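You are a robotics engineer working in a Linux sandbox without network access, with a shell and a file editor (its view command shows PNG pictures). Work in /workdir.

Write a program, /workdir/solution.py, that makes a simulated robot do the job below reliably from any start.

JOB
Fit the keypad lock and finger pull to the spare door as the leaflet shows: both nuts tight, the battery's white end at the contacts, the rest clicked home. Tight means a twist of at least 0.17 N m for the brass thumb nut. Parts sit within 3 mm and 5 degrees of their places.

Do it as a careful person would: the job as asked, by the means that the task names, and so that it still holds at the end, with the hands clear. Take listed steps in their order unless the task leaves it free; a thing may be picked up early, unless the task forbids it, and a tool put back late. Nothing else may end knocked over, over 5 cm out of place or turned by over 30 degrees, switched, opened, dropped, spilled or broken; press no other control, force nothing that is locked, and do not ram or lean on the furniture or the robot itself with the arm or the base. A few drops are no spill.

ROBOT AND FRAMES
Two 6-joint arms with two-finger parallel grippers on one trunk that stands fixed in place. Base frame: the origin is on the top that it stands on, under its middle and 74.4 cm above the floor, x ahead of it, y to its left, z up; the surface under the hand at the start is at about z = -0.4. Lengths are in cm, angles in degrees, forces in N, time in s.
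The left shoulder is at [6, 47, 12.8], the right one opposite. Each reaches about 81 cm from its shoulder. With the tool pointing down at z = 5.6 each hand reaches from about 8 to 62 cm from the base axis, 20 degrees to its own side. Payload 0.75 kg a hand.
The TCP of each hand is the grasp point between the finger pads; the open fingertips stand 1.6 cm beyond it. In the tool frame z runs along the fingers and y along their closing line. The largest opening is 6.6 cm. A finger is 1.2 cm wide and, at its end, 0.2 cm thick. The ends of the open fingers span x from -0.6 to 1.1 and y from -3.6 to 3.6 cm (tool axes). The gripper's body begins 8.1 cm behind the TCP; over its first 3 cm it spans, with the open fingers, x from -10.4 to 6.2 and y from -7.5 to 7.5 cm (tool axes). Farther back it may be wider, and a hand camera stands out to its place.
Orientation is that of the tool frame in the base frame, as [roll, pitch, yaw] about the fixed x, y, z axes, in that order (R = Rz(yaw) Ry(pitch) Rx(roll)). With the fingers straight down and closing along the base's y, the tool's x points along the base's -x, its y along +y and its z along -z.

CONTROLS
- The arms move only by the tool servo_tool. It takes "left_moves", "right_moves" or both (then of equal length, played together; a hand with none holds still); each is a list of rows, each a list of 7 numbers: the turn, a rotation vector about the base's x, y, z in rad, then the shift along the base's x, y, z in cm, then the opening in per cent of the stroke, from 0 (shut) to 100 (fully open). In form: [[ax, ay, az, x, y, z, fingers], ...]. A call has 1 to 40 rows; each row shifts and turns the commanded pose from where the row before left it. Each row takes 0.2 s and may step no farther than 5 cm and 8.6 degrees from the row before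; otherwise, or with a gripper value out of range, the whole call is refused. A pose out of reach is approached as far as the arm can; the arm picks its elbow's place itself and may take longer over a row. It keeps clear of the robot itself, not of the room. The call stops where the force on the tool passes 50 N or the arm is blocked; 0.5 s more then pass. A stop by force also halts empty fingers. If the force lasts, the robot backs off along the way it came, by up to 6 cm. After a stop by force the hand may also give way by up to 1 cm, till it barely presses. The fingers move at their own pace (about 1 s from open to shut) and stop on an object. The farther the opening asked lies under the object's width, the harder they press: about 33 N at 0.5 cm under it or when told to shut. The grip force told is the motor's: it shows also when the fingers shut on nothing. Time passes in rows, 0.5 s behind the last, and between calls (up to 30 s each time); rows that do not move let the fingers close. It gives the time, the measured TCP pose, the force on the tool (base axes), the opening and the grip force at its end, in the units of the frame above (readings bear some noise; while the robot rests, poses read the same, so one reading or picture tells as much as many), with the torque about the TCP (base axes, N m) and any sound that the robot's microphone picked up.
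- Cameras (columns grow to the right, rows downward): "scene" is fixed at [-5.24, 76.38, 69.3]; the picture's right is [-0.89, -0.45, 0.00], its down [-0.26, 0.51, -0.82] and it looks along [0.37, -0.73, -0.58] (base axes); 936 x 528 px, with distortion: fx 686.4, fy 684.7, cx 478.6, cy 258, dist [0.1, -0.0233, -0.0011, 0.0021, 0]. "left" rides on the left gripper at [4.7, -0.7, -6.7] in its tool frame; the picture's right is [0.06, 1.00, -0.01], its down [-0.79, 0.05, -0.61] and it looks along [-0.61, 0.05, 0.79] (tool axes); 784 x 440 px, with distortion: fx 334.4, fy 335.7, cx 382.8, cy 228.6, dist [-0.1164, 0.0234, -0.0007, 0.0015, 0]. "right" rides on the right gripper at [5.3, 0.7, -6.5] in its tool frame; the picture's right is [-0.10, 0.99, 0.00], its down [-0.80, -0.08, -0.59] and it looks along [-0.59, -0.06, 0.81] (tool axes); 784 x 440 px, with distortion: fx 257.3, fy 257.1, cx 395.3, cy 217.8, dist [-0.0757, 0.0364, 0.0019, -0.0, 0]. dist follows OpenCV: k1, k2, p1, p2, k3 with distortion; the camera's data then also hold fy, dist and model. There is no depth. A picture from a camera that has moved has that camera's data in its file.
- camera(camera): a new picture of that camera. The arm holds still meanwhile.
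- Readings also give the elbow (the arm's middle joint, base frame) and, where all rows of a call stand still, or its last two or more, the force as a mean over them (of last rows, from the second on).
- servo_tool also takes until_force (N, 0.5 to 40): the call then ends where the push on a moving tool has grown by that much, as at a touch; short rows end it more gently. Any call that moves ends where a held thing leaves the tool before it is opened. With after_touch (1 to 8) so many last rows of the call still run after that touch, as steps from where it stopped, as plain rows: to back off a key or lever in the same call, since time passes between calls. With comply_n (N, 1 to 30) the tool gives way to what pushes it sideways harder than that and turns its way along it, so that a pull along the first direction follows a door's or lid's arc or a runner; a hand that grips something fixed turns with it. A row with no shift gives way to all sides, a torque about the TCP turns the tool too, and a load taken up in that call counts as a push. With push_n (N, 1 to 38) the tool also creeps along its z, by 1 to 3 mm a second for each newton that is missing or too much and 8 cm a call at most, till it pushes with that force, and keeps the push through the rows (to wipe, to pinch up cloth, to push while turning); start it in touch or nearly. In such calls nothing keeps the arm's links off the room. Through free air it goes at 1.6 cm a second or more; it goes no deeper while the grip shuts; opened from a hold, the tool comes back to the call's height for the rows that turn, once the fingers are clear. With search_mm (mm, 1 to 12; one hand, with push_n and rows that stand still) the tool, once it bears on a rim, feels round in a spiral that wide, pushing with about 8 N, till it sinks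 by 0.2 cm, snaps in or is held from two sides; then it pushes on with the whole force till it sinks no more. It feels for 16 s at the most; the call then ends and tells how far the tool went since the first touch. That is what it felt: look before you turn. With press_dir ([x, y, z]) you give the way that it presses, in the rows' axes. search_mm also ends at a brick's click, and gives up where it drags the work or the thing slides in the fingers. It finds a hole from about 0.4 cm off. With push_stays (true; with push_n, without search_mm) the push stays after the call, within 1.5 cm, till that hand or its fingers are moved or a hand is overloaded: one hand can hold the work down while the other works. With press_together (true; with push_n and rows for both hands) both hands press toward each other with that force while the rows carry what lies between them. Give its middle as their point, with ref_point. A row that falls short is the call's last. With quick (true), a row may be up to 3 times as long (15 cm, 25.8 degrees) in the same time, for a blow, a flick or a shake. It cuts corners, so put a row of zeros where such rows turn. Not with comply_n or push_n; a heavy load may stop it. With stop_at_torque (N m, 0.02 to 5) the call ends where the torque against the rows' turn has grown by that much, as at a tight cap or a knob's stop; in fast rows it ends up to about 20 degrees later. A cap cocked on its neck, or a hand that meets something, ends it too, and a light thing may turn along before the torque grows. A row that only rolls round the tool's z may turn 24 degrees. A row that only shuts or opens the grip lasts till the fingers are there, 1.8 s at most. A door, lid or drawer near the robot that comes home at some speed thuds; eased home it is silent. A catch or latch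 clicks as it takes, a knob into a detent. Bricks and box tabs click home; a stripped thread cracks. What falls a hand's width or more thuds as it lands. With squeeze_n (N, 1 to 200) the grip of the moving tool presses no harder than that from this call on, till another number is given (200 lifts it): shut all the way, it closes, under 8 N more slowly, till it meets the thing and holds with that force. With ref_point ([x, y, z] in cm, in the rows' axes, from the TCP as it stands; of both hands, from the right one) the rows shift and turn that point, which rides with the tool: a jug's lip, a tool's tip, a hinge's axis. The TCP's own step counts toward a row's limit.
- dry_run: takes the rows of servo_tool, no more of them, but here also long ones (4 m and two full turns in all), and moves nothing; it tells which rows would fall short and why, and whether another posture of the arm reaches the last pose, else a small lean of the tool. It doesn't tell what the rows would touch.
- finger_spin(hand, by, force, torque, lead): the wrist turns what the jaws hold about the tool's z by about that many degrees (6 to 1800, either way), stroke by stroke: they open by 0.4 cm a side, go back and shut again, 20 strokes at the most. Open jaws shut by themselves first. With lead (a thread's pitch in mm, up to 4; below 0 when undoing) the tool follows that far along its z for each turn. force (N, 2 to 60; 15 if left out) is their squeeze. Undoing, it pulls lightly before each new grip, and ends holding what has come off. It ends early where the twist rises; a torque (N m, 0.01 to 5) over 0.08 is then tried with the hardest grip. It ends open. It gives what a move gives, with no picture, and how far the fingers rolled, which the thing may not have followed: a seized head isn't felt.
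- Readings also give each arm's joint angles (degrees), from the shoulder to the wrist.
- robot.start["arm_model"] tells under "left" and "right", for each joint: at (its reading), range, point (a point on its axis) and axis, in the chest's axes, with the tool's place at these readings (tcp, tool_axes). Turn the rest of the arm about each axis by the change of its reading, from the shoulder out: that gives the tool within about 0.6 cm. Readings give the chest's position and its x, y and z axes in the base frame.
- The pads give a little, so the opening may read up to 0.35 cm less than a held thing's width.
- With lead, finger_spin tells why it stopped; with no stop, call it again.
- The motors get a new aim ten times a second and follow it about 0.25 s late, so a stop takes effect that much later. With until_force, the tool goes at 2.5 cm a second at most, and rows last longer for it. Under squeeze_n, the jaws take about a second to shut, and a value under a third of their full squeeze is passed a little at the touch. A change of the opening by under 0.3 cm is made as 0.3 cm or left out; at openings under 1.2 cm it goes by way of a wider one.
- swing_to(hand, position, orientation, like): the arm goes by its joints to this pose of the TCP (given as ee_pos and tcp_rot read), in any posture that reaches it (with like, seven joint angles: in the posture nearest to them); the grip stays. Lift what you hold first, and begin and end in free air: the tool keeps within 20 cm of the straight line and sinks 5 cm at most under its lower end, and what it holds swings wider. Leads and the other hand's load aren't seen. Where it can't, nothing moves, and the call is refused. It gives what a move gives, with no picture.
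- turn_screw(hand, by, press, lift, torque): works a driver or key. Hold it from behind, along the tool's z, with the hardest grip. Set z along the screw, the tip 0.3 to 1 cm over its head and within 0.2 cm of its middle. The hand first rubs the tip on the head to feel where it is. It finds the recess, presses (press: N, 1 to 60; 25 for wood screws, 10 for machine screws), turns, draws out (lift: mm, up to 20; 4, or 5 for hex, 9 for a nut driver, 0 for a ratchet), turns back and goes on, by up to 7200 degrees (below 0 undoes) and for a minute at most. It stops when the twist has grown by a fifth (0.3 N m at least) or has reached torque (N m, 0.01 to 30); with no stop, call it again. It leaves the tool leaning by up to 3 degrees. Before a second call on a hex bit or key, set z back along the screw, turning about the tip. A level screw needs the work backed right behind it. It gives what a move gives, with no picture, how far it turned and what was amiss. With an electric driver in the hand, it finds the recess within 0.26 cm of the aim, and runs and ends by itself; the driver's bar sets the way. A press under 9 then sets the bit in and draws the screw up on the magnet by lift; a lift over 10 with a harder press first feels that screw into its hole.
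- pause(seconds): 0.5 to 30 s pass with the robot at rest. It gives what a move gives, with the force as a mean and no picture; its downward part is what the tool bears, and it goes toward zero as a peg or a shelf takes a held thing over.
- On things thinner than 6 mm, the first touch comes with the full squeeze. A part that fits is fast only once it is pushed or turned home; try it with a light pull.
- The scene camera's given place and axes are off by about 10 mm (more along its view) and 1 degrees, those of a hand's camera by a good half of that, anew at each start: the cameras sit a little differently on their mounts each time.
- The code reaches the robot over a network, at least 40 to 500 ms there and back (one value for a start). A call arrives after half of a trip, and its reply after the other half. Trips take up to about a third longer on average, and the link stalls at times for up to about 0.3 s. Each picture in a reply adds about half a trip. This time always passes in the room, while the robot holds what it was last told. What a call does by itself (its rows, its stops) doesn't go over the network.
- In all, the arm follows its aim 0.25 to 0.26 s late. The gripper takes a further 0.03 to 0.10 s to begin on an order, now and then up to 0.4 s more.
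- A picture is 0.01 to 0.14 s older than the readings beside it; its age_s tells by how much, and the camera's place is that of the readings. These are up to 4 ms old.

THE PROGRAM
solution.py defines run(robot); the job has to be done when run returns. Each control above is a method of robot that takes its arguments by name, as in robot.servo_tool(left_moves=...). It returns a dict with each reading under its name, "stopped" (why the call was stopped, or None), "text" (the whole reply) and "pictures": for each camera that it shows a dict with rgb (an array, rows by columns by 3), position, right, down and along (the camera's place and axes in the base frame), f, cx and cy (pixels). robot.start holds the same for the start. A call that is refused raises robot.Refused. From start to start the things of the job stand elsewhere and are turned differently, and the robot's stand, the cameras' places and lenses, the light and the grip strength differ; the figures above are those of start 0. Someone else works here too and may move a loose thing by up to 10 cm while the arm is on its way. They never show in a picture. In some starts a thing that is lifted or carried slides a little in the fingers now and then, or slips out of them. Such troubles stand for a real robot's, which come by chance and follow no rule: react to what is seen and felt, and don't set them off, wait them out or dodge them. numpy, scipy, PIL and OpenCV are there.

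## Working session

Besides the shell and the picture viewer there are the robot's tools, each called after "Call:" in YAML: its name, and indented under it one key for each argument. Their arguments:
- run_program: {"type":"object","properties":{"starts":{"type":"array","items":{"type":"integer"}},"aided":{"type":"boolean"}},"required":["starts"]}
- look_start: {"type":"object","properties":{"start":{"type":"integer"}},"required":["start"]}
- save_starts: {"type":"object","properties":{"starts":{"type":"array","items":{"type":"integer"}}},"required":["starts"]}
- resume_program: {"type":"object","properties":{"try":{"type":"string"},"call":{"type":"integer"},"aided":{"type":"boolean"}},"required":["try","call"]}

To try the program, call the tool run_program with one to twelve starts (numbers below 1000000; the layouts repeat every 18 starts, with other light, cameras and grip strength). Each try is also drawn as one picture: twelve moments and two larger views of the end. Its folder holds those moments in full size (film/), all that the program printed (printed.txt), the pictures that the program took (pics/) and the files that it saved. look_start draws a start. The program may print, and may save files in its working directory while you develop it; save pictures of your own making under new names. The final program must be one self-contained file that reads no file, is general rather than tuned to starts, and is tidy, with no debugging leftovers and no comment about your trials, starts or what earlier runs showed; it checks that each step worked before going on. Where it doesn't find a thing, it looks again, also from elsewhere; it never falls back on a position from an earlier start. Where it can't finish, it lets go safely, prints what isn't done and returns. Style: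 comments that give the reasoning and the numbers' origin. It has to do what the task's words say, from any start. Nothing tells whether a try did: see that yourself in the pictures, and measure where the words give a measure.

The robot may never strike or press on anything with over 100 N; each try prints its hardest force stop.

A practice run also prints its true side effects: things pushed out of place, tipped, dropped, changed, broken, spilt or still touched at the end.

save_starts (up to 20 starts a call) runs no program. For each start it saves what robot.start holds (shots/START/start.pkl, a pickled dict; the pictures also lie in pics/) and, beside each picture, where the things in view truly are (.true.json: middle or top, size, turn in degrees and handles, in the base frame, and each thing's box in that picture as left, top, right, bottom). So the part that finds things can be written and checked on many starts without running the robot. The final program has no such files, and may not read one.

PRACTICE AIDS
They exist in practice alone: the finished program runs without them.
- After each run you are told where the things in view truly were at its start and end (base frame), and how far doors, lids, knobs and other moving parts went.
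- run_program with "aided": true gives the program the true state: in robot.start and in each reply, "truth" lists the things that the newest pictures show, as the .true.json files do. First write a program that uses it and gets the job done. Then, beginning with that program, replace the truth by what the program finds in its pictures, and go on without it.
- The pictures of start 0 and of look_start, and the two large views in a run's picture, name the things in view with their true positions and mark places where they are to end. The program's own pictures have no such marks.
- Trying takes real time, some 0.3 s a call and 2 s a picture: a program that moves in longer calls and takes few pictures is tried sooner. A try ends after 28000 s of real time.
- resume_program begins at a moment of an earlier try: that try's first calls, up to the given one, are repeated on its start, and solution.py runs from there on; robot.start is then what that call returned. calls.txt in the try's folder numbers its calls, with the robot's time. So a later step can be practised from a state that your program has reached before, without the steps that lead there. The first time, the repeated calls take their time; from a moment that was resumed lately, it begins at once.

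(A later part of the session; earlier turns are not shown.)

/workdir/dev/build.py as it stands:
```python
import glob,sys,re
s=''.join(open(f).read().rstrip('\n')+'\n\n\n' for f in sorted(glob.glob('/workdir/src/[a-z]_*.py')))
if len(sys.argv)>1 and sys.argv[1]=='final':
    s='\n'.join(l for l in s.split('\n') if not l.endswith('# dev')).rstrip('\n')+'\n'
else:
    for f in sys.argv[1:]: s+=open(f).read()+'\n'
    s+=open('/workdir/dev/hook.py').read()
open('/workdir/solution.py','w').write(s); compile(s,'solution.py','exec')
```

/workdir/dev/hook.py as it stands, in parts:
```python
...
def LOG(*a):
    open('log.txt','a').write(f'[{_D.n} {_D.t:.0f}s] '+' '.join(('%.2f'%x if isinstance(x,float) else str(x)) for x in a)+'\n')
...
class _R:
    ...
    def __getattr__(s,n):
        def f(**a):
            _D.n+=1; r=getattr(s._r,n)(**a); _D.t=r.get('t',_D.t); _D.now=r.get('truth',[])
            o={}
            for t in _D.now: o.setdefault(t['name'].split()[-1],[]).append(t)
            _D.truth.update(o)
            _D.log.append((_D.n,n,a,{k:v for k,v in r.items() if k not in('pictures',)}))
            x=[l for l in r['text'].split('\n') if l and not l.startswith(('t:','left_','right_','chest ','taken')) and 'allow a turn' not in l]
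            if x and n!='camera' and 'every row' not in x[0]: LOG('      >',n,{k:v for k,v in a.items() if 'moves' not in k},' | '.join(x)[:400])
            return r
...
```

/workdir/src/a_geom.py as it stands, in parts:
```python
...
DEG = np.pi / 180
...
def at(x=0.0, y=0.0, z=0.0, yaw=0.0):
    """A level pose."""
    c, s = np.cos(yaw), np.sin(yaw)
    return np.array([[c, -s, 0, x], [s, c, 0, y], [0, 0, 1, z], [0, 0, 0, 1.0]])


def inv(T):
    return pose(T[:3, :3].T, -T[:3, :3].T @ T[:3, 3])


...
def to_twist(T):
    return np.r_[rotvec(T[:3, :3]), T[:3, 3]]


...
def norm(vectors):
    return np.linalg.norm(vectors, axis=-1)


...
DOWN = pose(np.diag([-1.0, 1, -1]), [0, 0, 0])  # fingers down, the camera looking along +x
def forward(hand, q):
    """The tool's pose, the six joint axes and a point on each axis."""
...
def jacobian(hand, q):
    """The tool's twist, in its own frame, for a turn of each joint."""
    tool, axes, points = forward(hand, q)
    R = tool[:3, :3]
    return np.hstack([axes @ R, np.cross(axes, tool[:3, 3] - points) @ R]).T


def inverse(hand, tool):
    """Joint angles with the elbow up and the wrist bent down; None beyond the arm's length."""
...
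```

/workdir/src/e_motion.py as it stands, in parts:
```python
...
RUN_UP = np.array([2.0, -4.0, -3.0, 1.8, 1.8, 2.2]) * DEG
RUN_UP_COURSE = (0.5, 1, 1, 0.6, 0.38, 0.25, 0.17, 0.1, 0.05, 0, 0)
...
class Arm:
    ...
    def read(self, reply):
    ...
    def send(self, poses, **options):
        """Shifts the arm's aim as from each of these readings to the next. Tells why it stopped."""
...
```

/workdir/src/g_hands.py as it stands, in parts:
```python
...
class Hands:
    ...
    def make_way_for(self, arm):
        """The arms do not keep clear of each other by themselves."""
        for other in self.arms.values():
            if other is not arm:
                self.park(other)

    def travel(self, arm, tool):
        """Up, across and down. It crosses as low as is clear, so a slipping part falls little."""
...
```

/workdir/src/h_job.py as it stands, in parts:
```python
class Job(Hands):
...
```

View /workdir/runs/018_start8/film.png

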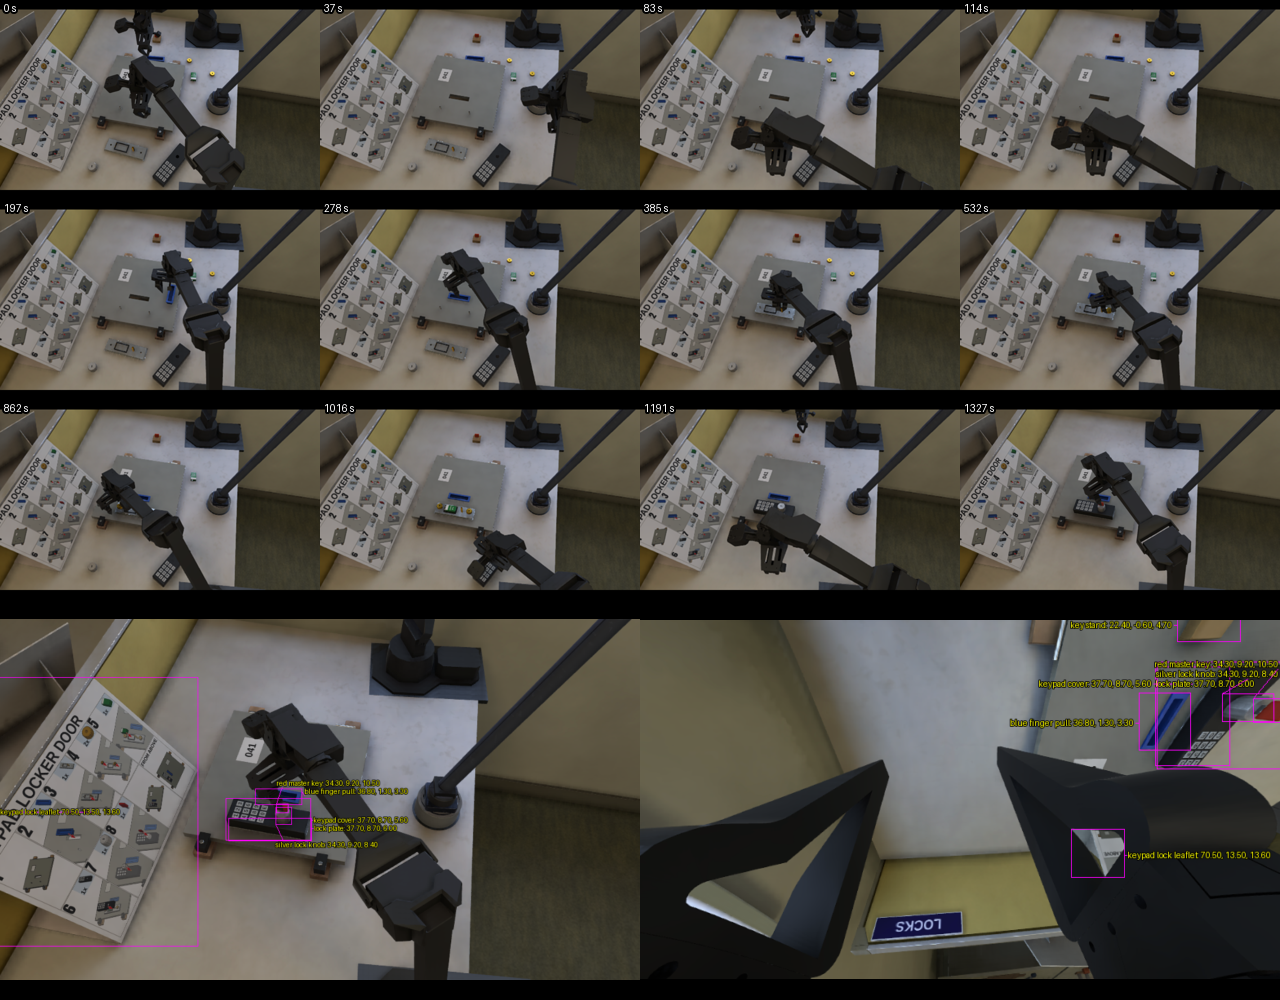

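```bash
cd /workdir; grep -v "dry_run\|settle\|weak\|again\|   hover [0-9]\|at grasp\|shut " runs/018_start4/log.txt | sed -n '/== thumb/,$p' | cut -c1-230 | grep -v "fetch\|put "
```

```text
[193 402s] == thumb nut
[195 407s]       > servo_tool {} stops so far: 1, the hardest at 50 N
[197 411s]       > servo_tool {} stops so far: 1, the hardest at 50 N
[198 412s]       > pause {'seconds': 0.5} stops so far: 1, the hardest at 50 N
[200 415s]       > servo_tool {} stops so far: 1, the hardest at 50 N
[201 418s]       > servo_tool {} stops so far: 1, the hardest at 50 N
[202 421s]       > servo_tool {} stops so far: 1, the hardest at 50 N
[203 422s]       > pause {'seconds': 0.5} stops so far: 1, the hardest at 50 N
[205 426s]       > servo_tool {} stops so far: 1, the hardest at 50 N
[206 427s]       > pause {'seconds': 0.5} stops so far: 1, the hardest at 50 N
[208 431s]       > servo_tool {} stops so far: 1, the hardest at 50 N
[209 432s]       > pause {'seconds': 0.5} stops so far: 1, the hardest at 50 N
[211 436s]       > servo_tool {} stops so far: 1, the hardest at 50 N
[212 436s]       > servo_tool {} stops so far: 1, the hardest at 50 N
[213 438s]       > servo_tool {} stops so far: 1, the hardest at 50 N
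[214 441s]       > servo_tool {} stops so far: 1, the hardest at 50 N
[215 442s]       > servo_tool {} stops so far: 1, the hardest at 50 N
[216 446s]       > servo_tool {} stops so far: 1, the hardest at 50 N
[217 447s]       > pause {'seconds': 0.5} stops so far: 1, the hardest at 50 N
[218 447s]    grip 33 0.82 change [ 0.05  0.08 -0.18] r[-1.2  1.5 -0. ]
[219 451s]       > servo_tool {} stops so far: 1, the hardest at 50 N
[220 454s]       > servo_tool {} stops so far: 1, the hardest at 50 N
[221 456s]       > servo_tool {} stops so far: 1, the hardest at 50 N
[222 458s]       > servo_tool {} stops so far: 1, the hardest at 50 N
[223 459s]       > servo_tool {} stops so far: 1, the hardest at 50 N
[224 461s]       > servo_tool {} stops so far: 1, the hardest at 50 N
[226 463s]       > servo_tool {} stops so far: 1, the hardest at 50 N
[227 468s]       > servo_tool {} stops so far: 1, the hardest at 50 N
[228 469s]       > servo_tool {} stops so far: 1, the hardest at 50 N
[230 474s]       > servo_tool {} stops so far: 1, the hardest at 50 N
[231 476s]       > pause {'seconds': 0.5} stops so far: 1, the hardest at 50 N
[233 478s]       > servo_tool {} stops so far: 1, the hardest at 50 N
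[234 481s]       > servo_tool {} stops so far: 1, the hardest at 50 N
[235 484s]       > servo_tool {} stops so far: 1, the hardest at 50 N
[236 486s]       > pause {'seconds': 0.5} stops so far: 1, the hardest at 50 N
[237 486s]   !! the thumb nut is no longer where it was
[240 489s]       > servo_tool {} stops so far: 1, the hardest at 50 N
[241 490s]       > servo_tool {} stops so far: 1, the hardest at 50 N
[242 492s]       > pause {'seconds': 0.5} stops so far: 1, the hardest at 50 N
[246 496s]       > servo_tool {} stops so far: 1, the hardest at 50 N
[247 497s]       > pause {'seconds': 0.5} stops so far: 1, the hardest at 50 N
[249 500s]       > servo_tool {} stops so far: 1, the hardest at 50 N
[250 503s]       > servo_tool {} stops so far: 1, the hardest at 50 N
[251 506s]       > servo_tool {} stops so far: 1, the hardest at 50 N
[252 507s]       > pause {'seconds': 0.5} stops so far: 1, the hardest at 50 N
[254 511s]       > servo_tool {} stops so far: 1, the hardest at 50 N
[255 514s]       > servo_tool {} stops so far: 1, the hardest at 50 N
[256 515s]       > pause {'seconds': 0.5} stops so far: 1, the hardest at 50 N
[258 518s]       > servo_tool {} stops so far: 1, the hardest at 50 N
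[259 519s]       > servo_tool {} stops so far: 1, the hardest at 50 N
[260 521s]       > servo_tool {} stops so far: 1, the hardest at 50 N
[261 524s]       > servo_tool {} stops so far: 1, the hardest at 50 N
[262 525s]       > servo_tool {} stops so far: 1, the hardest at 50 N
[263 526s]       > servo_tool {} stops so far: 1, the hardest at 50 N
[264 530s]       > servo_tool {} stops so far: 1, the hardest at 50 N
[265 531s]       > servo_tool {} stops so far: 1, the hardest at 50 N
[266 532s]       > pause {'seconds': 0.5} stops so far: 1, the hardest at 50 N
[267 532s]    grip 32 0.76 change [ 0.   -0.03 -0.11] r[ 0.7  0.1 -0. ]
[268 536s]       > servo_tool {} stops so far: 1, the hardest at 50 N
[269 537s]       > pause {'seconds': 0.5} stops so far: 1, the hardest at 50 N
[270 537s]    grip 36 0.86 change [-0.   -0.03 -0.09] r[ 1.   0.1 -0. ]
[271 541s]       > servo_tool {} stops so far: 1, the hardest at 50 N
[271 541s]    hover [ 0.02 -0.01  1.31] r[ 0. -0. -0.] [-0.4 -1.   0.2]
[272 543s]       > servo_tool {} stops so far: 1, the hardest at 50 N
[272 543s]    down1 [ 0.08 -0.02  0.51] r[ 0.  -0.1 -0.1] [-0.7  0.1  2. ]
[273 545s]       > servo_tool {} stops so far: 1, the hardest at 50 N
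[273 545s]    down2 [ 0.08 -0.01  0.38] r[-0.1 -0.  -0.2] [-1.2  2.5 17.4]
[274 546s]       > pause {'seconds': 0.5} stops so far: 1, the hardest at 50 N
[275 546s]    grip 39 0.93 change [ 0.   -0.03 -0.07] r[ 0.7  0.1 -0. ]
[275 546s]    down2 [ 0.09 -0.04  0.31] r[ 0.6  0.1 -0.1] truth-est [-0.42  0.01  0.39] yaw 0.0 tilt 0
[276 549s]       > servo_tool {} stops so far: 1, the hardest at 50 N
[276 549s]    pushed 8 [ 0.11 -0.04  0.31] r[ 0.6  0.1 -0.2] [ 0.1  -1.55 10.57]
[277 550s]       > servo_tool {} stops so far: 1, the hardest at 50 N
[278 551s]       > pause {'seconds': 0.5} stops so far: 1, the hardest at 50 N
[279 551s]    grip 38 0.90 change [-0.   -0.04 -0.06] r[-0.1  0.1  0. ]
[279 551s]    relaxed [ 0.1  -0.08  0.26] r[ 0.5  0.2 -0.2] truth-est [-0.46  0.05  0.44] yaw -0.0 tilt 0
[280 618s]       > finger_spin {'hand': 'left', 'by': 1800, 'force': 20, 'torque': 0.25, 'lead': 1.0} stops so far: 1, the hardest at 50 N | fingers rolled: 581.0 | strokes: 9
[280 618s]    spun [0.07 0.2  0.26] r[   1.6   -4.  -154.8] [ 1.11 -0.86 -0.06] [  61.34   10.23  109.51    0.82   60.27 -146.97]
[281 693s]       > finger_spin {'hand': 'left', 'by': 1800, 'force': 20, 'torque': 0.25, 'lead': 1.0} stops so far: 1, the hardest at 50 N | fingers rolled: 241.0 | strokes: 4
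[281 693s]    spun [ 0.11 -0.11  1.27] r[   0.1   -3.6 -154.4] [-2.66  4.74 -0.96] [  60.55    9.77  107.97    2.13   62.21 -148.04]
[282 697s]       > finger_spin {'hand': 'left', 'by': 1800, 'force': 20, 'torque': 0.25, 'lead': 1.0} stops so far: 1, the hardest at 50 N | fingers rolled: 0.0 | strokes: 0 | stopped: the jaws are shut, and hold nothing
[282 697s]    spun [ 0.05 -0.14  1.27] r[  -0.1   -3.6 -154.9] [-1.29  2.72 -0.04] [  60.55    9.77  107.98    2.31   62.12 -148.61]
[283 700s]       > finger_spin {'hand': 'left', 'by': 1800, 'force': 20, 'torque': 0.25, 'lead': 1.0} stops so far: 1, the hardest at 50 N | fingers rolled: 0.0 | strokes: 0 | stopped: the jaws are shut, and hold nothing
[283 700s]    spun [ 0.05 -0.14  1.27] r[  -0.1   -3.6 -154.9] [-1.33  2.64 -0.1 ] [  60.55    9.77  107.98    2.31   62.12 -148.61]
[284 701s]       > servo_tool {} stops so far: 1, the hardest at 50 N
[285 703s]       > servo_tool {} stops so far: 1, the hardest at 50 N
[286 705s]       > servo_tool {} stops so far: 1, the hardest at 50 N
[288 706s]       > servo_tool {} stops so far: 1, the hardest at 50 N
[289 708s]       > pause {'seconds': 0.5} stops so far: 1, the hardest at 50 N
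[292 718s]       > servo_tool {} stops so far: 1, the hardest at 50 N
[293 724s]       > servo_tool {} stops so far: 1, the hardest at 50 N
[294 725s]       > pause {'seconds': 0.5} stops so far: 1, the hardest at 50 N
[295 725s]   seated thumb nut [ 0.02  0.34 -0.16 -0.  ] truth-est [-0.33 -0.32  0.55] yaw -0.0 tilt 0
[295 725s] == thumb nut
[297 732s]       > servo_tool {} stops so far: 1, the hardest at 50 N
[299 737s]       > servo_tool {} stops so far: 1, the hardest at 50 N
[300 738s]       > pause {'seconds': 0.5} stops so far: 1, the hardest at 50 N
[302 741s]       > servo_tool {} stops so far: 1, the hardest at 50 N
[303 744s]       > servo_tool {} stops so far: 1, the hardest at 50 N
[304 747s]       > servo_tool {} stops so far: 1, the hardest at 50 N
[305 748s]       > pause {'seconds': 0.5} stops so far: 1, the hardest at 50 N
[307 751s]       > servo_tool {} stops so far: 1, the hardest at 50 N
[308 752s]       > servo_tool {} stops so far: 1, the hardest at 50 N
[309 754s]       > servo_tool {} stops so far: 1, the hardest at 50 N
[310 757s]       > servo_tool {} stops so far: 1, the hardest at 50 N
[311 758s]       > servo_tool {} stops so far: 1, the hardest at 50 N
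[312 760s]       > servo_tool {} stops so far: 1, the hardest at 50 N
[313 763s]       > servo_tool {} stops so far: 1, the hardest at 50 N
[314 765s]       > pause {'seconds': 0.5} stops so far: 1, the hardest at 50 N
[315 765s]    grip 38 0.93 change [ 0.01  0.33 -0.26] r[-1.8  1.5  0. ]
[316 768s]       > servo_tool {} stops so far: 1, the hardest at 50 N
[317 772s]       > servo_tool {} stops so far: 1, the hardest at 50 N
[318 774s]       > servo_tool {} stops so far: 1, the hardest at 50 N
[319 775s]       > servo_tool {} stops so far: 1, the hardest at 50 N
[320 777s]       > servo_tool {} stops so far: 1, the hardest at 50 N
[321 778s]       > servo_tool {} stops so far: 1, the hardest at 50 N
[323 781s]       > servo_tool {} stops so far: 1, the hardest at 50 N
[324 785s]       > servo_tool {} stops so far: 1, the hardest at 50 N
[326 790s]       > servo_tool {} stops so far: 1, the hardest at 50 N
[327 792s]       > pause {'seconds': 0.5} stops so far: 1, the hardest at 50 N
[329 794s]       > servo_tool {} stops so far: 1, the hardest at 50 N
[330 798s]       > servo_tool {} stops so far: 1, the hardest at 50 N
[331 800s]       > servo_tool {} stops so far: 1, the hardest at 50 N
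[332 802s]       > pause {'seconds': 0.5} stops so far: 1, the hardest at 50 N
[334 805s]       > servo_tool {} stops so far: 1, the hardest at 50 N
[335 806s]       > servo_tool {} stops so far: 1, the hardest at 50 N
[336 808s]       > servo_tool {} stops so far: 1, the hardest at 50 N
[337 810s]       > servo_tool {} stops so far: 1, the hardest at 50 N
[338 812s]       > servo_tool {} stops so far: 1, the hardest at 50 N
[339 815s]       > servo_tool {} stops so far: 1, the hardest at 50 N
[340 816s]       > pause {'seconds': 0.5} stops so far: 1, the hardest at 50 N
[341 816s]    grip 30 0.71 change [-0.   0.  -0.1] r[ 1.1  1.7 -0. ]
[342 820s]       > servo_tool {} stops so far: 1, the hardest at 50 N
[343 821s]       > pause {'seconds': 0.5} stops so far: 1, the hardest at 50 N
[344 821s]    grip 34 0.81 change [ 0.01 -0.03 -0.07] r[ 0.5  1.7 -0. ]
[345 825s]       > servo_tool {} stops so far: 1, the hardest at 50 N
[346 828s]       > servo_tool {} stops so far: 1, the hardest at 50 N
[347 831s]       > servo_tool {} stops so far: 1, the hardest at 50 N
[348 834s]       > servo_tool {} stops so far: 1, the hardest at 50 N
[349 837s]       > servo_tool {} stops so far: 1, the hardest at 50 N
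[350 840s]       > servo_tool {} stops so far: 1, the hardest at 50 N
[351 843s]       > servo_tool {} stops so far: 1, the hardest at 50 N
[352 846s]       > servo_tool {} stops so far: 1, the hardest at 50 N
[353 850s]       > servo_tool {} stops so far: 1, the hardest at 50 N
[354 853s]       > servo_tool {} stops so far: 1, the hardest at 50 N
[354 853s]    hover [ 0.06 -0.07  1.29] r[ 0.1 -0.2 -0.4] [ 0.9 -0.2  1.7]
[355 854s]       > servo_tool {} stops so far: 1, the hardest at 50 N
[355 854s]    down1 [ 0.18 -0.2   0.97] r[-0.2 -0.4 -0.4] [ 0.8 -1.1 10.4]
[356 856s]       > servo_tool {} stops so far: 1, the hardest at 50 N
[356 856s]    down2 [ 0.38 -0.44  1.  ] r[-0.9 -1.  -0.4] [-0.6  0.  16.2]
[357 857s]       > pause {'seconds': 0.5} stops so far: 1, the hardest at 50 N
[358 857s]    grip 35 0.85 change [ 0.01 -0.06 -0.07] r[-0.2  1.  -0. ]
[358 857s]    down2 [ 0.42 -0.51  0.94] r[-1.2 -0.1 -0.4] truth-est [-0.59  0.14  0.33] yaw 0.0 tilt 5
[359 859s]       > servo_tool {} stops so far: 1, the hardest at 50 N
[360 870s]    search [ 1.45 -1.24 -0.28] r[-2.1 -0.5 -0.2] [-0.38 -0.17  9.05]
[361 871s]       > pause {'seconds': 0.5} stops so far: 1, the hardest at 50 N
[362 871s]    grip 39 0.95 change [ 0.01 -0.01 -0.01] r[-1. -1. -0.]
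[363 874s]       > servo_tool {} stops so far: 1, the hardest at 50 N
[363 874s]    pushed 8 [ 1.49 -1.23 -0.28] r[-3.1 -1.7 -0.3] [ 3.12 -3.36  9.46]
[364 875s]       > servo_tool {} stops so far: 1, the hardest at 50 N
[365 876s]       > pause {'seconds': 0.5} stops so far: 1, the hardest at 50 N
[366 876s]    grip 36 1.00 change [-0.01  0.01  0.01] r[ 0.1 -0.1 -0. ]
[366 876s]    relaxed [ 1.57 -1.22 -0.25] r[-3.  -2.1 -0.4] truth-est [-0.59  0.12  0.23] yaw -0.0 tilt 5
[367 898s]    spun [-0.17 -0.34 -0.3 ] r[  2.4  -2.3 -74.1] [-2.45  3.04  0.98] [ 46.44  20.51  95.65  -0.52  60.86 -65.73]
[368 951s]    spun [ 0.72 -0.47 -0.13] r[  11.    -5.3 -165.6] [-0.93  1.22  0.5 ] [  45.87   20.53   95.39   -0.79   59.38 -158.  ]
[369 954s]       > finger_spin {'hand': 'left', 'by': 1800, 'force': 20, 'torque': 0.25, 'lead': 1.0} stops so far: 1, the hardest at 50 N | fingers rolled: 0.0 | strokes: 0 | stopped: the jaws are shut, and hold nothing
[369 954s]    spun [ 0.72 -0.47 -0.13] r[  11.    -5.3 -165.6] [-0.82  0.98  0.5 ] [  45.87   20.53   95.39   -0.79   59.38 -158.  ]
[370 956s]       > finger_spin {'hand': 'left', 'by': 1800, 'force': 20, 'torque': 0.25, 'lead': 1.0} stops so far: 1, the hardest at 50 N | fingers rolled: 0.0 | strokes: 0 | stopped: the jaws are shut, and hold nothing
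[370 956s]    spun [ 0.72 -0.47 -0.13] r[  11.    -5.3 -165.6] [-0.74  0.79  0.58] [  45.87   20.53   95.39   -0.79   59.38 -158.  ]
[371 958s]       > servo_tool {} stops so far: 1, the hardest at 50 N
[372 959s]       > servo_tool {} stops so far: 1, the hardest at 50 N
[373 961s]       > servo_tool {} stops so far: 1, the hardest at 50 N
[375 963s]       > servo_tool {} stops so far: 1, the hardest at 50 N
[376 964s]       > pause {'seconds': 0.5} stops so far: 1, the hardest at 50 N
[379 974s]       > servo_tool {} stops so far: 1, the hardest at 50 N
[380 981s]       > servo_tool {} stops so far: 1, the hardest at 50 N
[381 983s]       > pause {'seconds': 0.5} stops so far: 1, the hardest at 50 N
[382 983s]   seated thumb nut [0. 0. 0. 0.] truth-est [-0.64 -4.85 -0.89] yaw 0.0 tilt 0
[382 983s] == battery
[385 988s]       > servo_tool {} stops so far: 1, the hardest at 50 N
[386 989s]       > pause {'seconds': 0.5} stops so far: 1, the hardest at 50 N
[388 992s]       > servo_tool {} stops so far: 1, the hardest at 50 N
[389 995s]       > servo_tool {} stops so far: 1, the hardest at 50 N
[390 996s]       > pause {'seconds': 0.5} stops so far: 1, the hardest at 50 N
[392 1000s]       > servo_tool {} stops so far: 1, the hardest at 50 N
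[393 1003s]       > servo_tool {} stops so far: 1, the hardest at 50 N
[394 1006s]       > servo_tool {} stops so far: 1, the hardest at 50 N
[395 1009s]       > servo_tool {} stops so far: 1, the hardest at 50 N
[396 1012s]       > servo_tool {} stops so far: 1, the hardest at 50 N
[397 1013s]       > pause {'seconds': 0.5} stops so far: 1, the hardest at 50 N
< truncated lines 191-225 >
... stops so far: 1, the hardest at 50 N
[428 1076s]    pushed 24 [ 0.11 -0.08 -0.1 ] r[-0.8 -0.  -0.5] [ 3.36 -4.03 28.47]
[429 1077s]       > servo_tool {} stops so far: 1, the hardest at 50 N
[430 1078s]       > pause {'seconds': 0.5} stops so far: 1, the hardest at 50 N
[431 1078s]    grip 62 0.95 change [ 0.01 -0.01 -0.01] r[-0.1  0.2 -0.2]
[431 1078s]    relaxed [ 0.07 -0.08 -0.11] r[-0.9  0.1 -0.6] truth-est [-0.33 -0.01  0.25] yaw 1.0 tilt 0
[432 1082s]       > servo_tool {} stops so far: 1, the hardest at 50 N
[433 1083s]       > servo_tool {} stops so far: 1, the hardest at 50 N
[434 1085s]       > servo_tool {} stops so far: 1, the hardest at 50 N
[436 1087s]       > servo_tool {} stops so far: 1, the hardest at 50 N
[437 1088s]       > pause {'seconds': 0.5} stops so far: 1, the hardest at 50 N
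[440 1092s]       > servo_tool {} stops so far: 1, the hardest at 50 N
[441 1094s]       > pause {'seconds': 0.5} stops so far: 1, the hardest at 50 N
[442 1094s]   seated battery [-0.1   0.08  0.13  0.  ] truth-est [-0.28 -0.04  0.05] yaw 0.1 tilt 0
[442 1094s] == keypad cover
[445 1102s]       > servo_tool {} stops so far: 1, the hardest at 50 N
[446 1103s]       > pause {'seconds': 0.5} stops so far: 1, the hardest at 50 N
[448 1107s]       > servo_tool {} stops so far: 1, the hardest at 50 N
[449 1110s]       > servo_tool {} stops so far: 1, the hardest at 50 N
[450 1111s]       > pause {'seconds': 0.5} stops so far: 1, the hardest at 50 N
[452 1114s]       > servo_tool {} stops so far: 1, the hardest at 50 N
[453 1115s]       > servo_tool {} stops so far: 1, the hardest at 50 N
[454 1117s]       > servo_tool {} stops so far: 1, the hardest at 50 N
[455 1120s]       > servo_tool {} stops so far: 1, the hardest at 50 N
[456 1123s]       > servo_tool {} stops so far: 1, the hardest at 50 N
[457 1128s]       > servo_tool {} stops so far: 1, the hardest at 50 N
[458 1130s]       > servo_tool {} stops so far: 1, the hardest at 50 N
[459 1131s]       > pause {'seconds': 0.5} stops so far: 1, the hardest at 50 N
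[460 1131s]    grip 164 0.96 change [ 0.02 -0.01  0.05] r[-0.2 -0.3  0. ]
[461 1135s]       > servo_tool {} stops so far: 1, the hardest at 50 N
[462 1138s]       > servo_tool {} stops so far: 1, the hardest at 50 N
[463 1140s]       > pause {'seconds': 0.5} stops so far: 1, the hardest at 50 N
[464 1140s]    grip 161 0.94 change [-0. -0.  0.] r[-0.  0.  0.]
[465 1143s]       > servo_tool {} stops so far: 1, the hardest at 50 N
[466 1146s]       > servo_tool {} stops so far: 1, the hardest at 50 N
[467 1149s]       > servo_tool {} stops so far: 1, the hardest at 50 N
[468 1152s]       > servo_tool {} stops so far: 1, the hardest at 50 N
[469 1156s]       > servo_tool {} stops so far: 1, the hardest at 50 N
[470 1159s]       > servo_tool {} stops so far: 1, the hardest at 50 N
[471 1162s]       > servo_tool {} stops so far: 1, the hardest at 50 N
[472 1165s]       > servo_tool {} stops so far: 1, the hardest at 50 N
[472 1165s]    hover [-0.03  0.01  2.07] r[-0.1  0.2  0.1] [ 0.  -0.1  1.4]
[473 1166s]       > servo_tool {} stops so far: 1, the hardest at 50 N
[473 1166s]    down1 [-0.01  0.07  1.33] r[-0.2  0.1  0.1] [ 1.  -1.3  0.6]
[474 1169s]       > servo_tool {} heard: snap | stops so far: 1, the hardest at 50 N
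[474 1169s]    down2 [ 0.09 -0.1   0.64] r[-0.6 -0.2 -0. ] [-1.2 -0.1 18.2]
[475 1171s]       > pause {'seconds': 0.5} stops so far: 1, the hardest at 50 N
[476 1171s]    grip 98 0.55 change [ 0.43 -0.02 -0.34] r[-0.  -1.4  0. ]
[476 1171s]    down2 [ 0.08 -0.11  0.64] r[-0.7 -0.2 -0. ] truth-est [-0.36  0.   -0.39] yaw 0.4 tilt 0
[477 1173s]       > servo_tool {} stops so far: 1, the hardest at 50 N
[477 1173s]    pushed 8 [ 0.09 -0.1   0.65] r[-0.7 -0.3 -0. ] [ 1.09 -2.74 13.16]
[478 1175s]       > servo_tool {} stops so far: 1, the hardest at 50 N
[478 1175s]    pushed 16 [ 0.08 -0.08  0.64] r[-0.6 -0.3 -0.2] [ 0.31 -1.65 18.35]
[479 1177s]       > servo_tool {} stops so far: 1, the hardest at 50 N
[479 1177s]    pushed 24 [ 0.08 -0.07  0.64] r[-0.6 -0.3 -0.2] [ 0.31 -1.78 25.87]
[480 1179s]       > servo_tool {} stops so far: 1, the hardest at 50 N
[480 1179s]    pushed 32 [ 0.08 -0.07  0.64] r[-0.6 -0.3 -0.2] [ 0.49 -1.75 31.87]
[481 1180s]       > servo_tool {} stops so far: 1, the hardest at 50 N
[481 1180s]    pushed 40 [ 0.08 -0.07  0.63] r[-0.6 -0.3 -0.2] [ 1.66 -2.46 42.51]
[482 1182s]       > servo_tool {} stops so far: 1, the hardest at 50 N
[483 1183s]       > pause {'seconds': 0.5} stops so far: 1, the hardest at 50 N
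[484 1183s]    grip 96 0.54 change [ 0.47 -0.   -0.38] r[ 0.1 -1.6 -0.2]
[484 1183s]    relaxed [ 0.07 -0.06  0.63] r[-0.6 -0.3 -0.3] truth-est [-0.34 -0.04 -0.39] yaw 0.6 tilt 0
[485 1186s]       > servo_tool {} stops so far: 1, the hardest at 50 N
[486 1188s]       > servo_tool {} stops so far: 1, the hardest at 50 N
[487 1190s]       > servo_tool {} stops so far: 1, the hardest at 50 N
[489 1192s]       > servo_tool {} stops so far: 1, the hardest at 50 N
[490 1193s]       > pause {'seconds': 0.5} stops so far: 1, the hardest at 50 N
[493 1197s]       > servo_tool {} stops so far: 1, the hardest at 50 N
[494 1198s]       > pause {'seconds': 0.5} stops so far: 1, the hardest at 50 N
[495 1198s]   seated keypad cover [ 0.05 -0.02  0.15  0.  ] truth-est [-0.33  0.04  0.13] yaw 0.3 tilt 0
[495 1198s] == knob
[497 1203s]       > servo_tool {} stops so far: 1, the hardest at 50 N
[499 1208s]       > servo_tool {} stops so far: 1, the hardest at 50 N
[500 1209s]       > pause {'seconds': 0.5} stops so far: 1, the hardest at 50 N
[502 1212s]       > servo_tool {} stops so far: 1, the hardest at 50 N
[503 1215s]       > servo_tool {} stops so far: 1, the hardest at 50 N
[504 1218s]       > servo_tool {} stops so far: 1, the hardest at 50 N
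[505 1219s]       > pause {'seconds': 0.5} stops so far: 1, the hardest at 50 N
[507 1222s]       > servo_tool {} stops so far: 1, the hardest at 50 N
[508 1224s]       > servo_tool {} stops so far: 1, the hardest at 50 N
[509 1226s]       > servo_tool {} stops so far: 1, the hardest at 50 N
[510 1228s]       > servo_tool {} stops so far: 1, the hardest at 50 N
[511 1231s]       > servo_tool {} stops so far: 1, the hardest at 50 N
[512 1239s]       > servo_tool {} stops so far: 1, the hardest at 50 N
[513 1240s]       > servo_tool {} stops so far: 1, the hardest at 50 N
[514 1242s]       > pause {'seconds': 0.5} stops so far: 1, the hardest at 50 N
[515 1242s]    grip 44 0.98 change [ 0.03 -0.01  0.06] r[-0.4  0.7 -1.8]
[516 1246s]       > servo_tool {} stops so far: 1, the hardest at 50 N
[517 1249s]       > servo_tool {} stops so far: 1, the hardest at 50 N
[518 1250s]       > pause {'seconds': 0.5} stops so far: 1, the hardest at 50 N
[519 1250s]    grip 44 0.98 change [-0.09 -0.16  0.08] r[-1.  -0.3 -1.7]
[520 1254s]       > servo_tool {} stops so far: 1, the hardest at 50 N
[521 1257s]       > servo_tool {} stops so far: 1, the hardest at 50 N
[522 1260s]       > servo_tool {} stops so far: 1, the hardest at 50 N
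[523 1263s]       > servo_tool {} stops so far: 1, the hardest at 50 N
[524 1266s]       > servo_tool {} stops so far: 1, the hardest at 50 N
[525 1269s]       > servo_tool {} stops so far: 1, the hardest at 50 N
[525 1269s]    hover [ 0.01 -0.03  1.81] r[ 0.4 -0.3 -0. ] [-0.6  0.4  1.9]
[526 1271s]       > servo_tool {} stops so far: 1, the hardest at 50 N
[526 1271s]    down1 [ 0.01 -0.01  1.02] r[ 0.2 -0.4  0.1] [-0.1  1.1  2.4]
[527 1273s]       > servo_tool {} stops so far: 1, the hardest at 50 N
[527 1273s]    down2 [0.17 0.02 0.85] r[ 0.8 -0.8  0.1] [-1.4 -0.1 15.2]
[528 1274s]       > pause {'seconds': 0.5} stops so far: 1, the hardest at 50 N
[529 1274s]    grip 33 0.69 change [-0.19 -0.15 -0.27] r[1.4 4.  1.8]
[529 1274s]    down2 [-0.   -0.11  0.56] r[2.2 3.2 1.9] truth-est [-0.33  0.03 -0.17] yaw 1.4 tilt 6
[530 1277s]       > servo_tool {} stops so far: 1, the hardest at 50 N
[530 1277s]    pushed 8 [ 0.   -0.11  0.53] r[2.  3.2 2. ] [-2.83 -7.31  9.69]
[531 1279s]       > servo_tool {} stops so far: 1, the hardest at 50 N
[531 1279s]    pushed 16 [-0.01 -0.11  0.53] r[1.7 3.3 2.2] [-2.16 -3.17 17.79]
[532 1281s]       > servo_tool {} heard: snap | stops so far: 1, the hardest at 50 N
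[532 1281s]    pushed 24 [-0.02 -0.25  0.33] r[1.3 3.6 2.1] [ 0.06  8.46 27.76]
[533 1282s]       > servo_tool {} stops so far: 1, the hardest at 50 N
[534 1283s]       > pause {'seconds': 0.5} stops so far: 1, the hardest at 50 N
[535 1283s]    grip 47 1.00 change [-0.26 -0.19  0.12] r[-3.3 -1.2  2.9]
[535 1283s]    relaxed [-0.24 -0.41  0.48] r[-2.3  2.4  5. ] truth-est [-0.03  0.15  0.  ] yaw -1.6 tilt 0
[536 1286s]       > servo_tool {} stops so far: 1, the hardest at 50 N
[537 1287s]       > servo_tool {} stops so far: 1, the hardest at 50 N
[538 1289s]       > servo_tool {} stops so far: 1, the hardest at 50 N
[540 1291s]       > servo_tool {} stops so far: 1, the hardest at 50 N
[541 1292s]       > pause {'seconds': 0.5} stops so far: 1, the hardest at 50 N
[544 1297s]       > servo_tool {} stops so far: 1, the hardest at 50 N
[545 1298s]       > pause {'seconds': 0.5} stops so far: 1, the hardest at 50 N
[546 1298s]   seated knob [ 0.1  -0.02  0.23  0.01] truth-est [-0.33 -0.27  0.21] yaw 2.9 tilt 0
[549 1304s]       > servo_tool {} stops so far: 1, the hardest at 50 N
[550 1305s]       > servo_tool {} stops so far: 1, the hardest at 50 N
[551 1307s]       > pause {'seconds': 0.5} stops so far: 1, the hardest at 50 N
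[553 1309s]       > servo_tool {} stops so far: 1, the hardest at 50 N
[554 1312s]       > servo_tool {} stops so far: 1, the hardest at 50 N
[555 1314s]       > pause {'seconds': 0.5} stops so far: 1, the hardest at 50 N
[557 1318s]       > servo_tool {} stops so far: 1, the hardest at 50 N
[558 1321s]       > servo_tool {} stops so far: 1, the hardest at 50 N
[559 1324s]       > servo_tool {} stops so far: 1, the hardest at 50 N
[560 1325s]       > pause {'seconds': 0.5} stops so far: 1, the hardest at 50 N
[562 1328s]       > servo_tool {} stops so far: 1, the hardest at 50 N
[563 1330s]       > servo_tool {} stops so far: 1, the hardest at 50 N
[564 1332s]       > servo_tool {} stops so far: 1, the hardest at 50 N
[565 1334s]       > servo_tool {} stops so far: 1, the hardest at 50 N
[566 1339s]       > servo_tool {} stops so far: 1, the hardest at 50 N
[567 1340s]       > pause {'seconds': 0.5} stops so far: 1, the hardest at 50 N
[568 1340s]    grip 51 0.94 change [-0.02 -0.    0.05] r[-0.  -0.  -0.3]
[569 1344s]       > servo_tool {} stops so far: 1, the hardest at 50 N
[570 1347s]       > servo_tool {} stops so far: 1, the hardest at 50 N
[571 1349s]       > servo_tool {} stops so far: 1, the hardest at 50 N
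[572 1351s]       > servo_tool {} stops so far: 1, the hardest at 50 N
[573 1352s]       > servo_tool {} stops so far: 1, the hardest at 50 N
[574 1354s]       > servo_tool {} stops so far: 1, the hardest at 50 N
[574 1354s] == key
[576 1357s]       > servo_tool {} stops so far: 1, the hardest at 50 N
[577 1361s]       > servo_tool {} stops so far: 1, the hardest at 50 N
[578 1363s]       > servo_tool {} stops so far: 1, the hardest at 50 N
[580 1368s]       > servo_tool {} stops so far: 1, the hardest at 50 N
[581 1369s]       > pause {'seconds': 0.5} stops so far: 1, the hardest at 50 N
[583 1371s]       > servo_tool {} stops so far: 1, the hardest at 50 N
[584 1374s]       > servo_tool {} stops so far: 1, the hardest at 50 N
[585 1377s]       > servo_tool {} stops so far: 1, the hardest at 50 N
[586 1379s]       > pause {'seconds': 0.5} stops so far: 1, the hardest at 50 N
[588 1382s]       > servo_tool {} stops so far: 1, the hardest at 50 N
[589 1384s]       > servo_tool {} stops so far: 1, the hardest at 50 N
[590 1386s]       > servo_tool {} stops so far: 1, the hardest at 50 N
[591 1388s]       > servo_tool {} stops so far: 1, the hardest at 50 N
[592 1392s]       > servo_tool {} stops so far: 1, the hardest at 50 N
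[593 1394s]       > pause {'seconds': 0.5} stops so far: 1, the hardest at 50 N
[594 1394s]    grip 26 0.79 change [-0.08 -0.   -0.05] r[0.2 1.9 0.4]
[595 1398s]       > servo_tool {} stops so far: 1, the hardest at 50 N
[596 1401s]       > servo_tool {} stops so far: 1, the hardest at 50 N
[597 1402s]       > pause {'seconds': 0.5} stops so far: 1, the hardest at 50 N
[598 1402s]    grip 29 0.88 change [0.   0.   0.04] r[-0.1  0.1  0. ]
[599 1406s]       > servo_tool {} stops so far: 1, the hardest at 50 N
[600 1409s]       > servo_tool {} stops so far: 1, the hardest at 50 N
[601 1412s]       > servo_tool {} stops so far: 1, the hardest at 50 N
[601 1412s]    hover [-0.01  0.03  1.57] r[0.1 0.1 0. ] [-0.3  0.   1.5]
[602 1414s]       > servo_tool {} stops so far: 1, the hardest at 50 N
[602 1414s]    down1 [-0.02 -0.04  0.84] r[0.  0.1 0.1] [ 0.3 -0.1  4.4]
[603 1416s]       > servo_tool {} heard: snap | stops so far: 1, the hardest at 50 N
[603 1416s]    down2 [-0.08  0.08  0.26] r[ 0.4  0.3 -0.1] [-0.5 -0.7 13.3]
[604 1417s]       > pause {'seconds': 0.5} stops so far: 1, the hardest at 50 N
[605 1417s]    grip 29 0.88 change [-0.01  0.    0.01] r[-0.2  0.3 -0.3]
[605 1417s]    down2 [-0.08  0.07  0.27] r[ 0.2  0.6 -0.5] truth-est [-0.36 -0.1   0.11] yaw -0.1 tilt 2
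[606 1420s]       > servo_tool {} stops so far: 1, the hardest at 50 N
[606 1420s]    pushed 8 [-0.08  0.05  0.27] r[ 0.3  0.6 -0.5] [ 0.14 -1.01 10.07]
[607 1422s]       > servo_tool {} stops so far: 1, the hardest at 50 N
[607 1422s]    pushed 16 [-0.09  0.05  0.27] r[ 0.3  0.7 -0.5] [-0.19 -1.33 18.55]
[608 1424s]       > servo_tool {} stops so far: 1, the hardest at 50 N
[608 1424s]    pushed 24 [-0.09  0.05  0.27] r[ 0.3  0.7 -0.5] [ 1.11 -2.8  27.88]
[609 1426s]       > servo_tool {} stops so far: 1, the hardest at 50 N
[609 1426s]    pushed 32 [-0.09  0.04  0.26] r[ 0.3  0.7 -0.7] [ 0.55 -2.49 36.31]
[610 1427s]       > servo_tool {} stops so far: 1, the hardest at 50 N
[610 1427s]    pushed 40 [-0.09  0.04  0.26] r[ 0.3  0.7 -0.8] [ 1.33 -3.47 42.55]
[611 1429s]       > servo_tool {} stops so far: 1, the hardest at 50 N
[612 1430s]       > pause {'seconds': 0.5} stops so far: 1, the hardest at 50 N
[613 1430s]    grip 32 0.94 change [-0.05 -0.   -0.05] r[0.1 1.2 0. ]
[613 1430s]    relaxed [-0.08 -0.06  0.19] r[ 0.2  1.8 -0.8] truth-est [-0.44 -0.14  0.2 ] yaw 0.2 tilt 1
[614 1433s]       > servo_tool {} stops so far: 1, the hardest at 50 N
[615 1435s]       > servo_tool {} stops so far: 1, the hardest at 50 N
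[616 1437s]       > servo_tool {} stops so far: 1, the hardest at 50 N
[618 1439s]       > servo_tool {} stops so far: 1, the hardest at 50 N
[619 1440s]       > pause {'seconds': 0.5} stops so far: 1, the hardest at 50 N
[622 1444s]       > servo_tool {} stops so far: 1, the hardest at 50 N
[623 1445s]       > pause {'seconds': 0.5} stops so far: 1, the hardest at 50 N
[624 1445s]   seated key [ 0.04 -0.05  0.12 -0.01] truth-est [-0.43  0.04  0.26] yaw 0.6 tilt 1
[624 1445s] cpu 132.38
```

```bash
cd /workdir
python - <<'E'
s=open('dev/hook.py').read().replace("'chest ','taken'))","'chest ','taken','stops so far'))")
open('dev/hook.py','w').write(s)
E
cat > dev/e2.py <<'E'
def run(robot):
    J=Job(robot); a=J.arms['left']; J.make_way_for(a); rng=np.random.default_rng(0)
    FK=lambda q:forward('left',q)[0]
    for name,course,subsets in (('all',RUN_UP_COURSE,0),('all+back',RUN_UP_COURSE+(0,.09),0),('sub',RUN_UP_COURSE,1),('sub+back',RUN_UP_COURSE+(0,.09),1)):
        M=[];DR=[];CR=[];SC=[];HO=[]
        for xy in ((30,10),(40,8),(36,2),(44,12)):
            G=at(*xy,13,rng.uniform(-1,1))@DOWN; J.travel(a,at(z=3)@G)
            tol=np.array([.8*DEG,.8*DEG,.8*DEG,.04,.04,.15]); err=lambda q:to_twist(inv(G)@FK(q))/tol
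            goal=inverse('left',G); aim=a.q.copy(); B=[[] for _ in range(6)]; S=np.ones(6,bool); ms=[]; ru=RUN_UP*[1,1,-1 if goal[2]<25*DEG else 1,1,1,1]
            for k in range(7):
                if k and subsets:
                    Jm=jacobian('left',a.q)/tol[:,None]; e=err(a.q); best=None
                    for s in product((0,1),(1,),*[(0,1)]*4):
                        d=np.linalg.lstsq(Jm*s,-e,rcond=None)[0]; c=norm(e+Jm@d)**2+((Jm*s*.08*DEG)**2).sum()
                        if best is None or c<best[0]: best=c,np.array(s,bool),d
                    S=best[1]; goal=a.q+best[2]
                q0=a.q.copy(); new=np.where(S,goal-[np.mean(b[1:] or b) if b else 0 for b in B],aim)
                a.send([FK(aim)]+[FK(new+ru*S*s) for s in course]); aim=new+ru*S*course[-1]
                for j in np.flatnonzero(S): B[j].append(a.q[j]-new[j])
                e=err(a.q); ms.append(max(norm(e[3:5]),abs(e[5]),abs(e[:3]).max()))
                if k: SC.append(np.where(S,a.q-goal,np.nan)); HO.append(np.where(S,np.nan,a.q-q0))
            M.append(ms); T0=a.reading; a.read(robot.pause(seconds=1.5)); CR.append(norm((a.reading-T0)[:2,3])); q0=a.q.copy()
            d=np.array([0,1,0,0,0,0])*DEG; a.send([FK(aim+d*s) for s in np.linspace(0,1,6)]); DR.append((a.q-q0)/DEG)
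        LOG(name,'\n',np.array(M).round(1),'\ncreep',np.array(CR),'scatter',np.sqrt(np.nanmean(np.array(SC)**2,0))/DEG,'hold',np.sqrt(np.nanmean(np.array(HO)**2,0))/DEG,'\ndescent rms',np.sqrt(np.mean(np.array(DR)**2,0)),np.array(DR)[:,1])
E
python dev/build.py dev/e2.py
```

```text
(no output)
```

Call:
run_program:
  starts: [4,8]
  aided: true

```text
start 4: the program ran to its end; ended at 490 s after 162 calls; force stops 0; side effects: none; picture: runs/019_start4/film.png
truly, at the start (base frame, cm): lock plate middle [3.3, 30.0, 1.3], turned 71.0 degrees; blue finger pull middle [33.8, -32.7, 0.1], turned -142.0 degrees; brass thumb nut middle [16.9, -26.1, -0.2], turned -14.0 degrees; brass thumb nut middle [33.4, -18.4, -0.2], turned -9.0 degrees; green block battery middle [42.5, 33.7, -0.1], turned -15.0 degrees; keypad cover middle [31.4, 49.0, 0.6], turned 30.0 degrees; silver lock knob middle [12.1, -12.8, 0.3], turned -113.0 degrees; red master key middle [20.8, -31.8, 1.7], turned 97.0 degrees; keypad lock leaflet middle [60.2, 32.0, 11.8], turned -87.0 degrees; key stand middle [20.8, -31.8, 0.0], turned -83.0 degrees
truly, at the end (base frame, cm): lock plate middle [3.3, 30.0, 1.3], turned 71.0 degrees; blue finger pull middle [33.8, -32.7, 0.1], turned -142.0 degrees; brass thumb nut middle [16.9, -26.1, -0.2], turned -14.0 degrees; brass thumb nut middle [33.4, -18.4, -0.2], turned -9.0 degrees; green block battery middle [42.5, 33.7, -0.1], turned -15.0 degrees; keypad cover middle [31.4, 49.0, 0.6], turned 30.0 degrees; silver lock knob middle [12.1, -12.8, 0.3], turned -113.0 degrees; red master key middle [20.8, -31.8, 1.7], turned 97.0 degrees; keypad lock leaflet middle [60.2, 32.0, 11.8], turned -87.0 degrees; key stand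 middle [20.8, -31.8, 0.0], turned -83.0 degrees
solution.py:1579: RuntimeWarning: Mean of empty slice
  LOG(name,'\n',np.array(M).round(1),'\ncreep',np.array(CR),'scatter',np.sqrt(np.nanmean(np.array(SC)**2,0))/DEG,'hold',np.sqrt(np.nanmean(np.array(HO)**2,0))/DEG,'\ndescent rms',np.sqrt(np.mean(np.array(DR)**2,0)),np.array(DR)[:,1])

start 8: the program ran to its end; ended at 460 s after 161 calls; force stops 0; side effects: none; picture: runs/019_start8/film.png
truly, at the start (base frame, cm): lock plate middle [39.3, 25.0, 2.2], turned -101.0 degrees; blue finger pull middle [32.2, -25.1, 1.0], turned -91.0 degrees; brass thumb nut middle [2.2, -17.8, 0.7], turned 104.0 degrees; brass thumb nut middle [14.0, -25.9, 0.7], turned 22.0 degrees; green block battery middle [11.7, -15.0, 0.8], turned 0.0 degrees; keypad cover middle [19.9, 30.3, 1.5], turned -35.0 degrees; silver lock knob middle [51.0, 33.6, 1.2], turned 10.0 degrees; red master key middle [32.5, -40.7, 2.6], turned 91.0 degrees; key stand middle [32.5, -40.7, 0.9], turned -94.0 degrees; keypad lock leaflet middle [70.5, 13.5, 13.6], turned -97.0 degrees
truly, at the end (base frame, cm): lock plate middle [39.3, 25.0, 2.2], turned -101.0 degrees; blue finger pull middle [32.2, -25.1, 1.0], turned -91.0 degrees; brass thumb nut middle [2.2, -17.8, 0.7], turned 104.0 degrees; brass thumb nut middle [14.0, -25.9, 0.7], turned 22.0 degrees; green block battery middle [11.7, -15.0, 0.8], turned 0.0 degrees; keypad cover middle [19.9, 30.3, 1.5], turned -35.0 degrees; silver lock knob middle [51.0, 33.6, 1.2], turned 10.0 degrees; red master key middle [32.5, -40.7, 2.6], turned 91.0 degrees; keypad lock leaflet middle [70.5, 13.5, 13.6], turned -97.0 degrees; key stand middle [32.5, -40.7, 0.9],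 turned -94.0 degrees
solution.py:1579: RuntimeWarning: Mean of empty slice
  LOG(name,'\n',np.array(M).round(1),'\ncreep',np.array(CR),'scatter',np.sqrt(np.nanmean(np.array(SC)**2,0))/DEG,'hold',np.sqrt(np.nanmean(np.array(HO)**2,0))/DEG,'\ndescent rms',np.sqrt(np.mean(np.array(DR)**2,0)),np.array(DR)[:,1])
```

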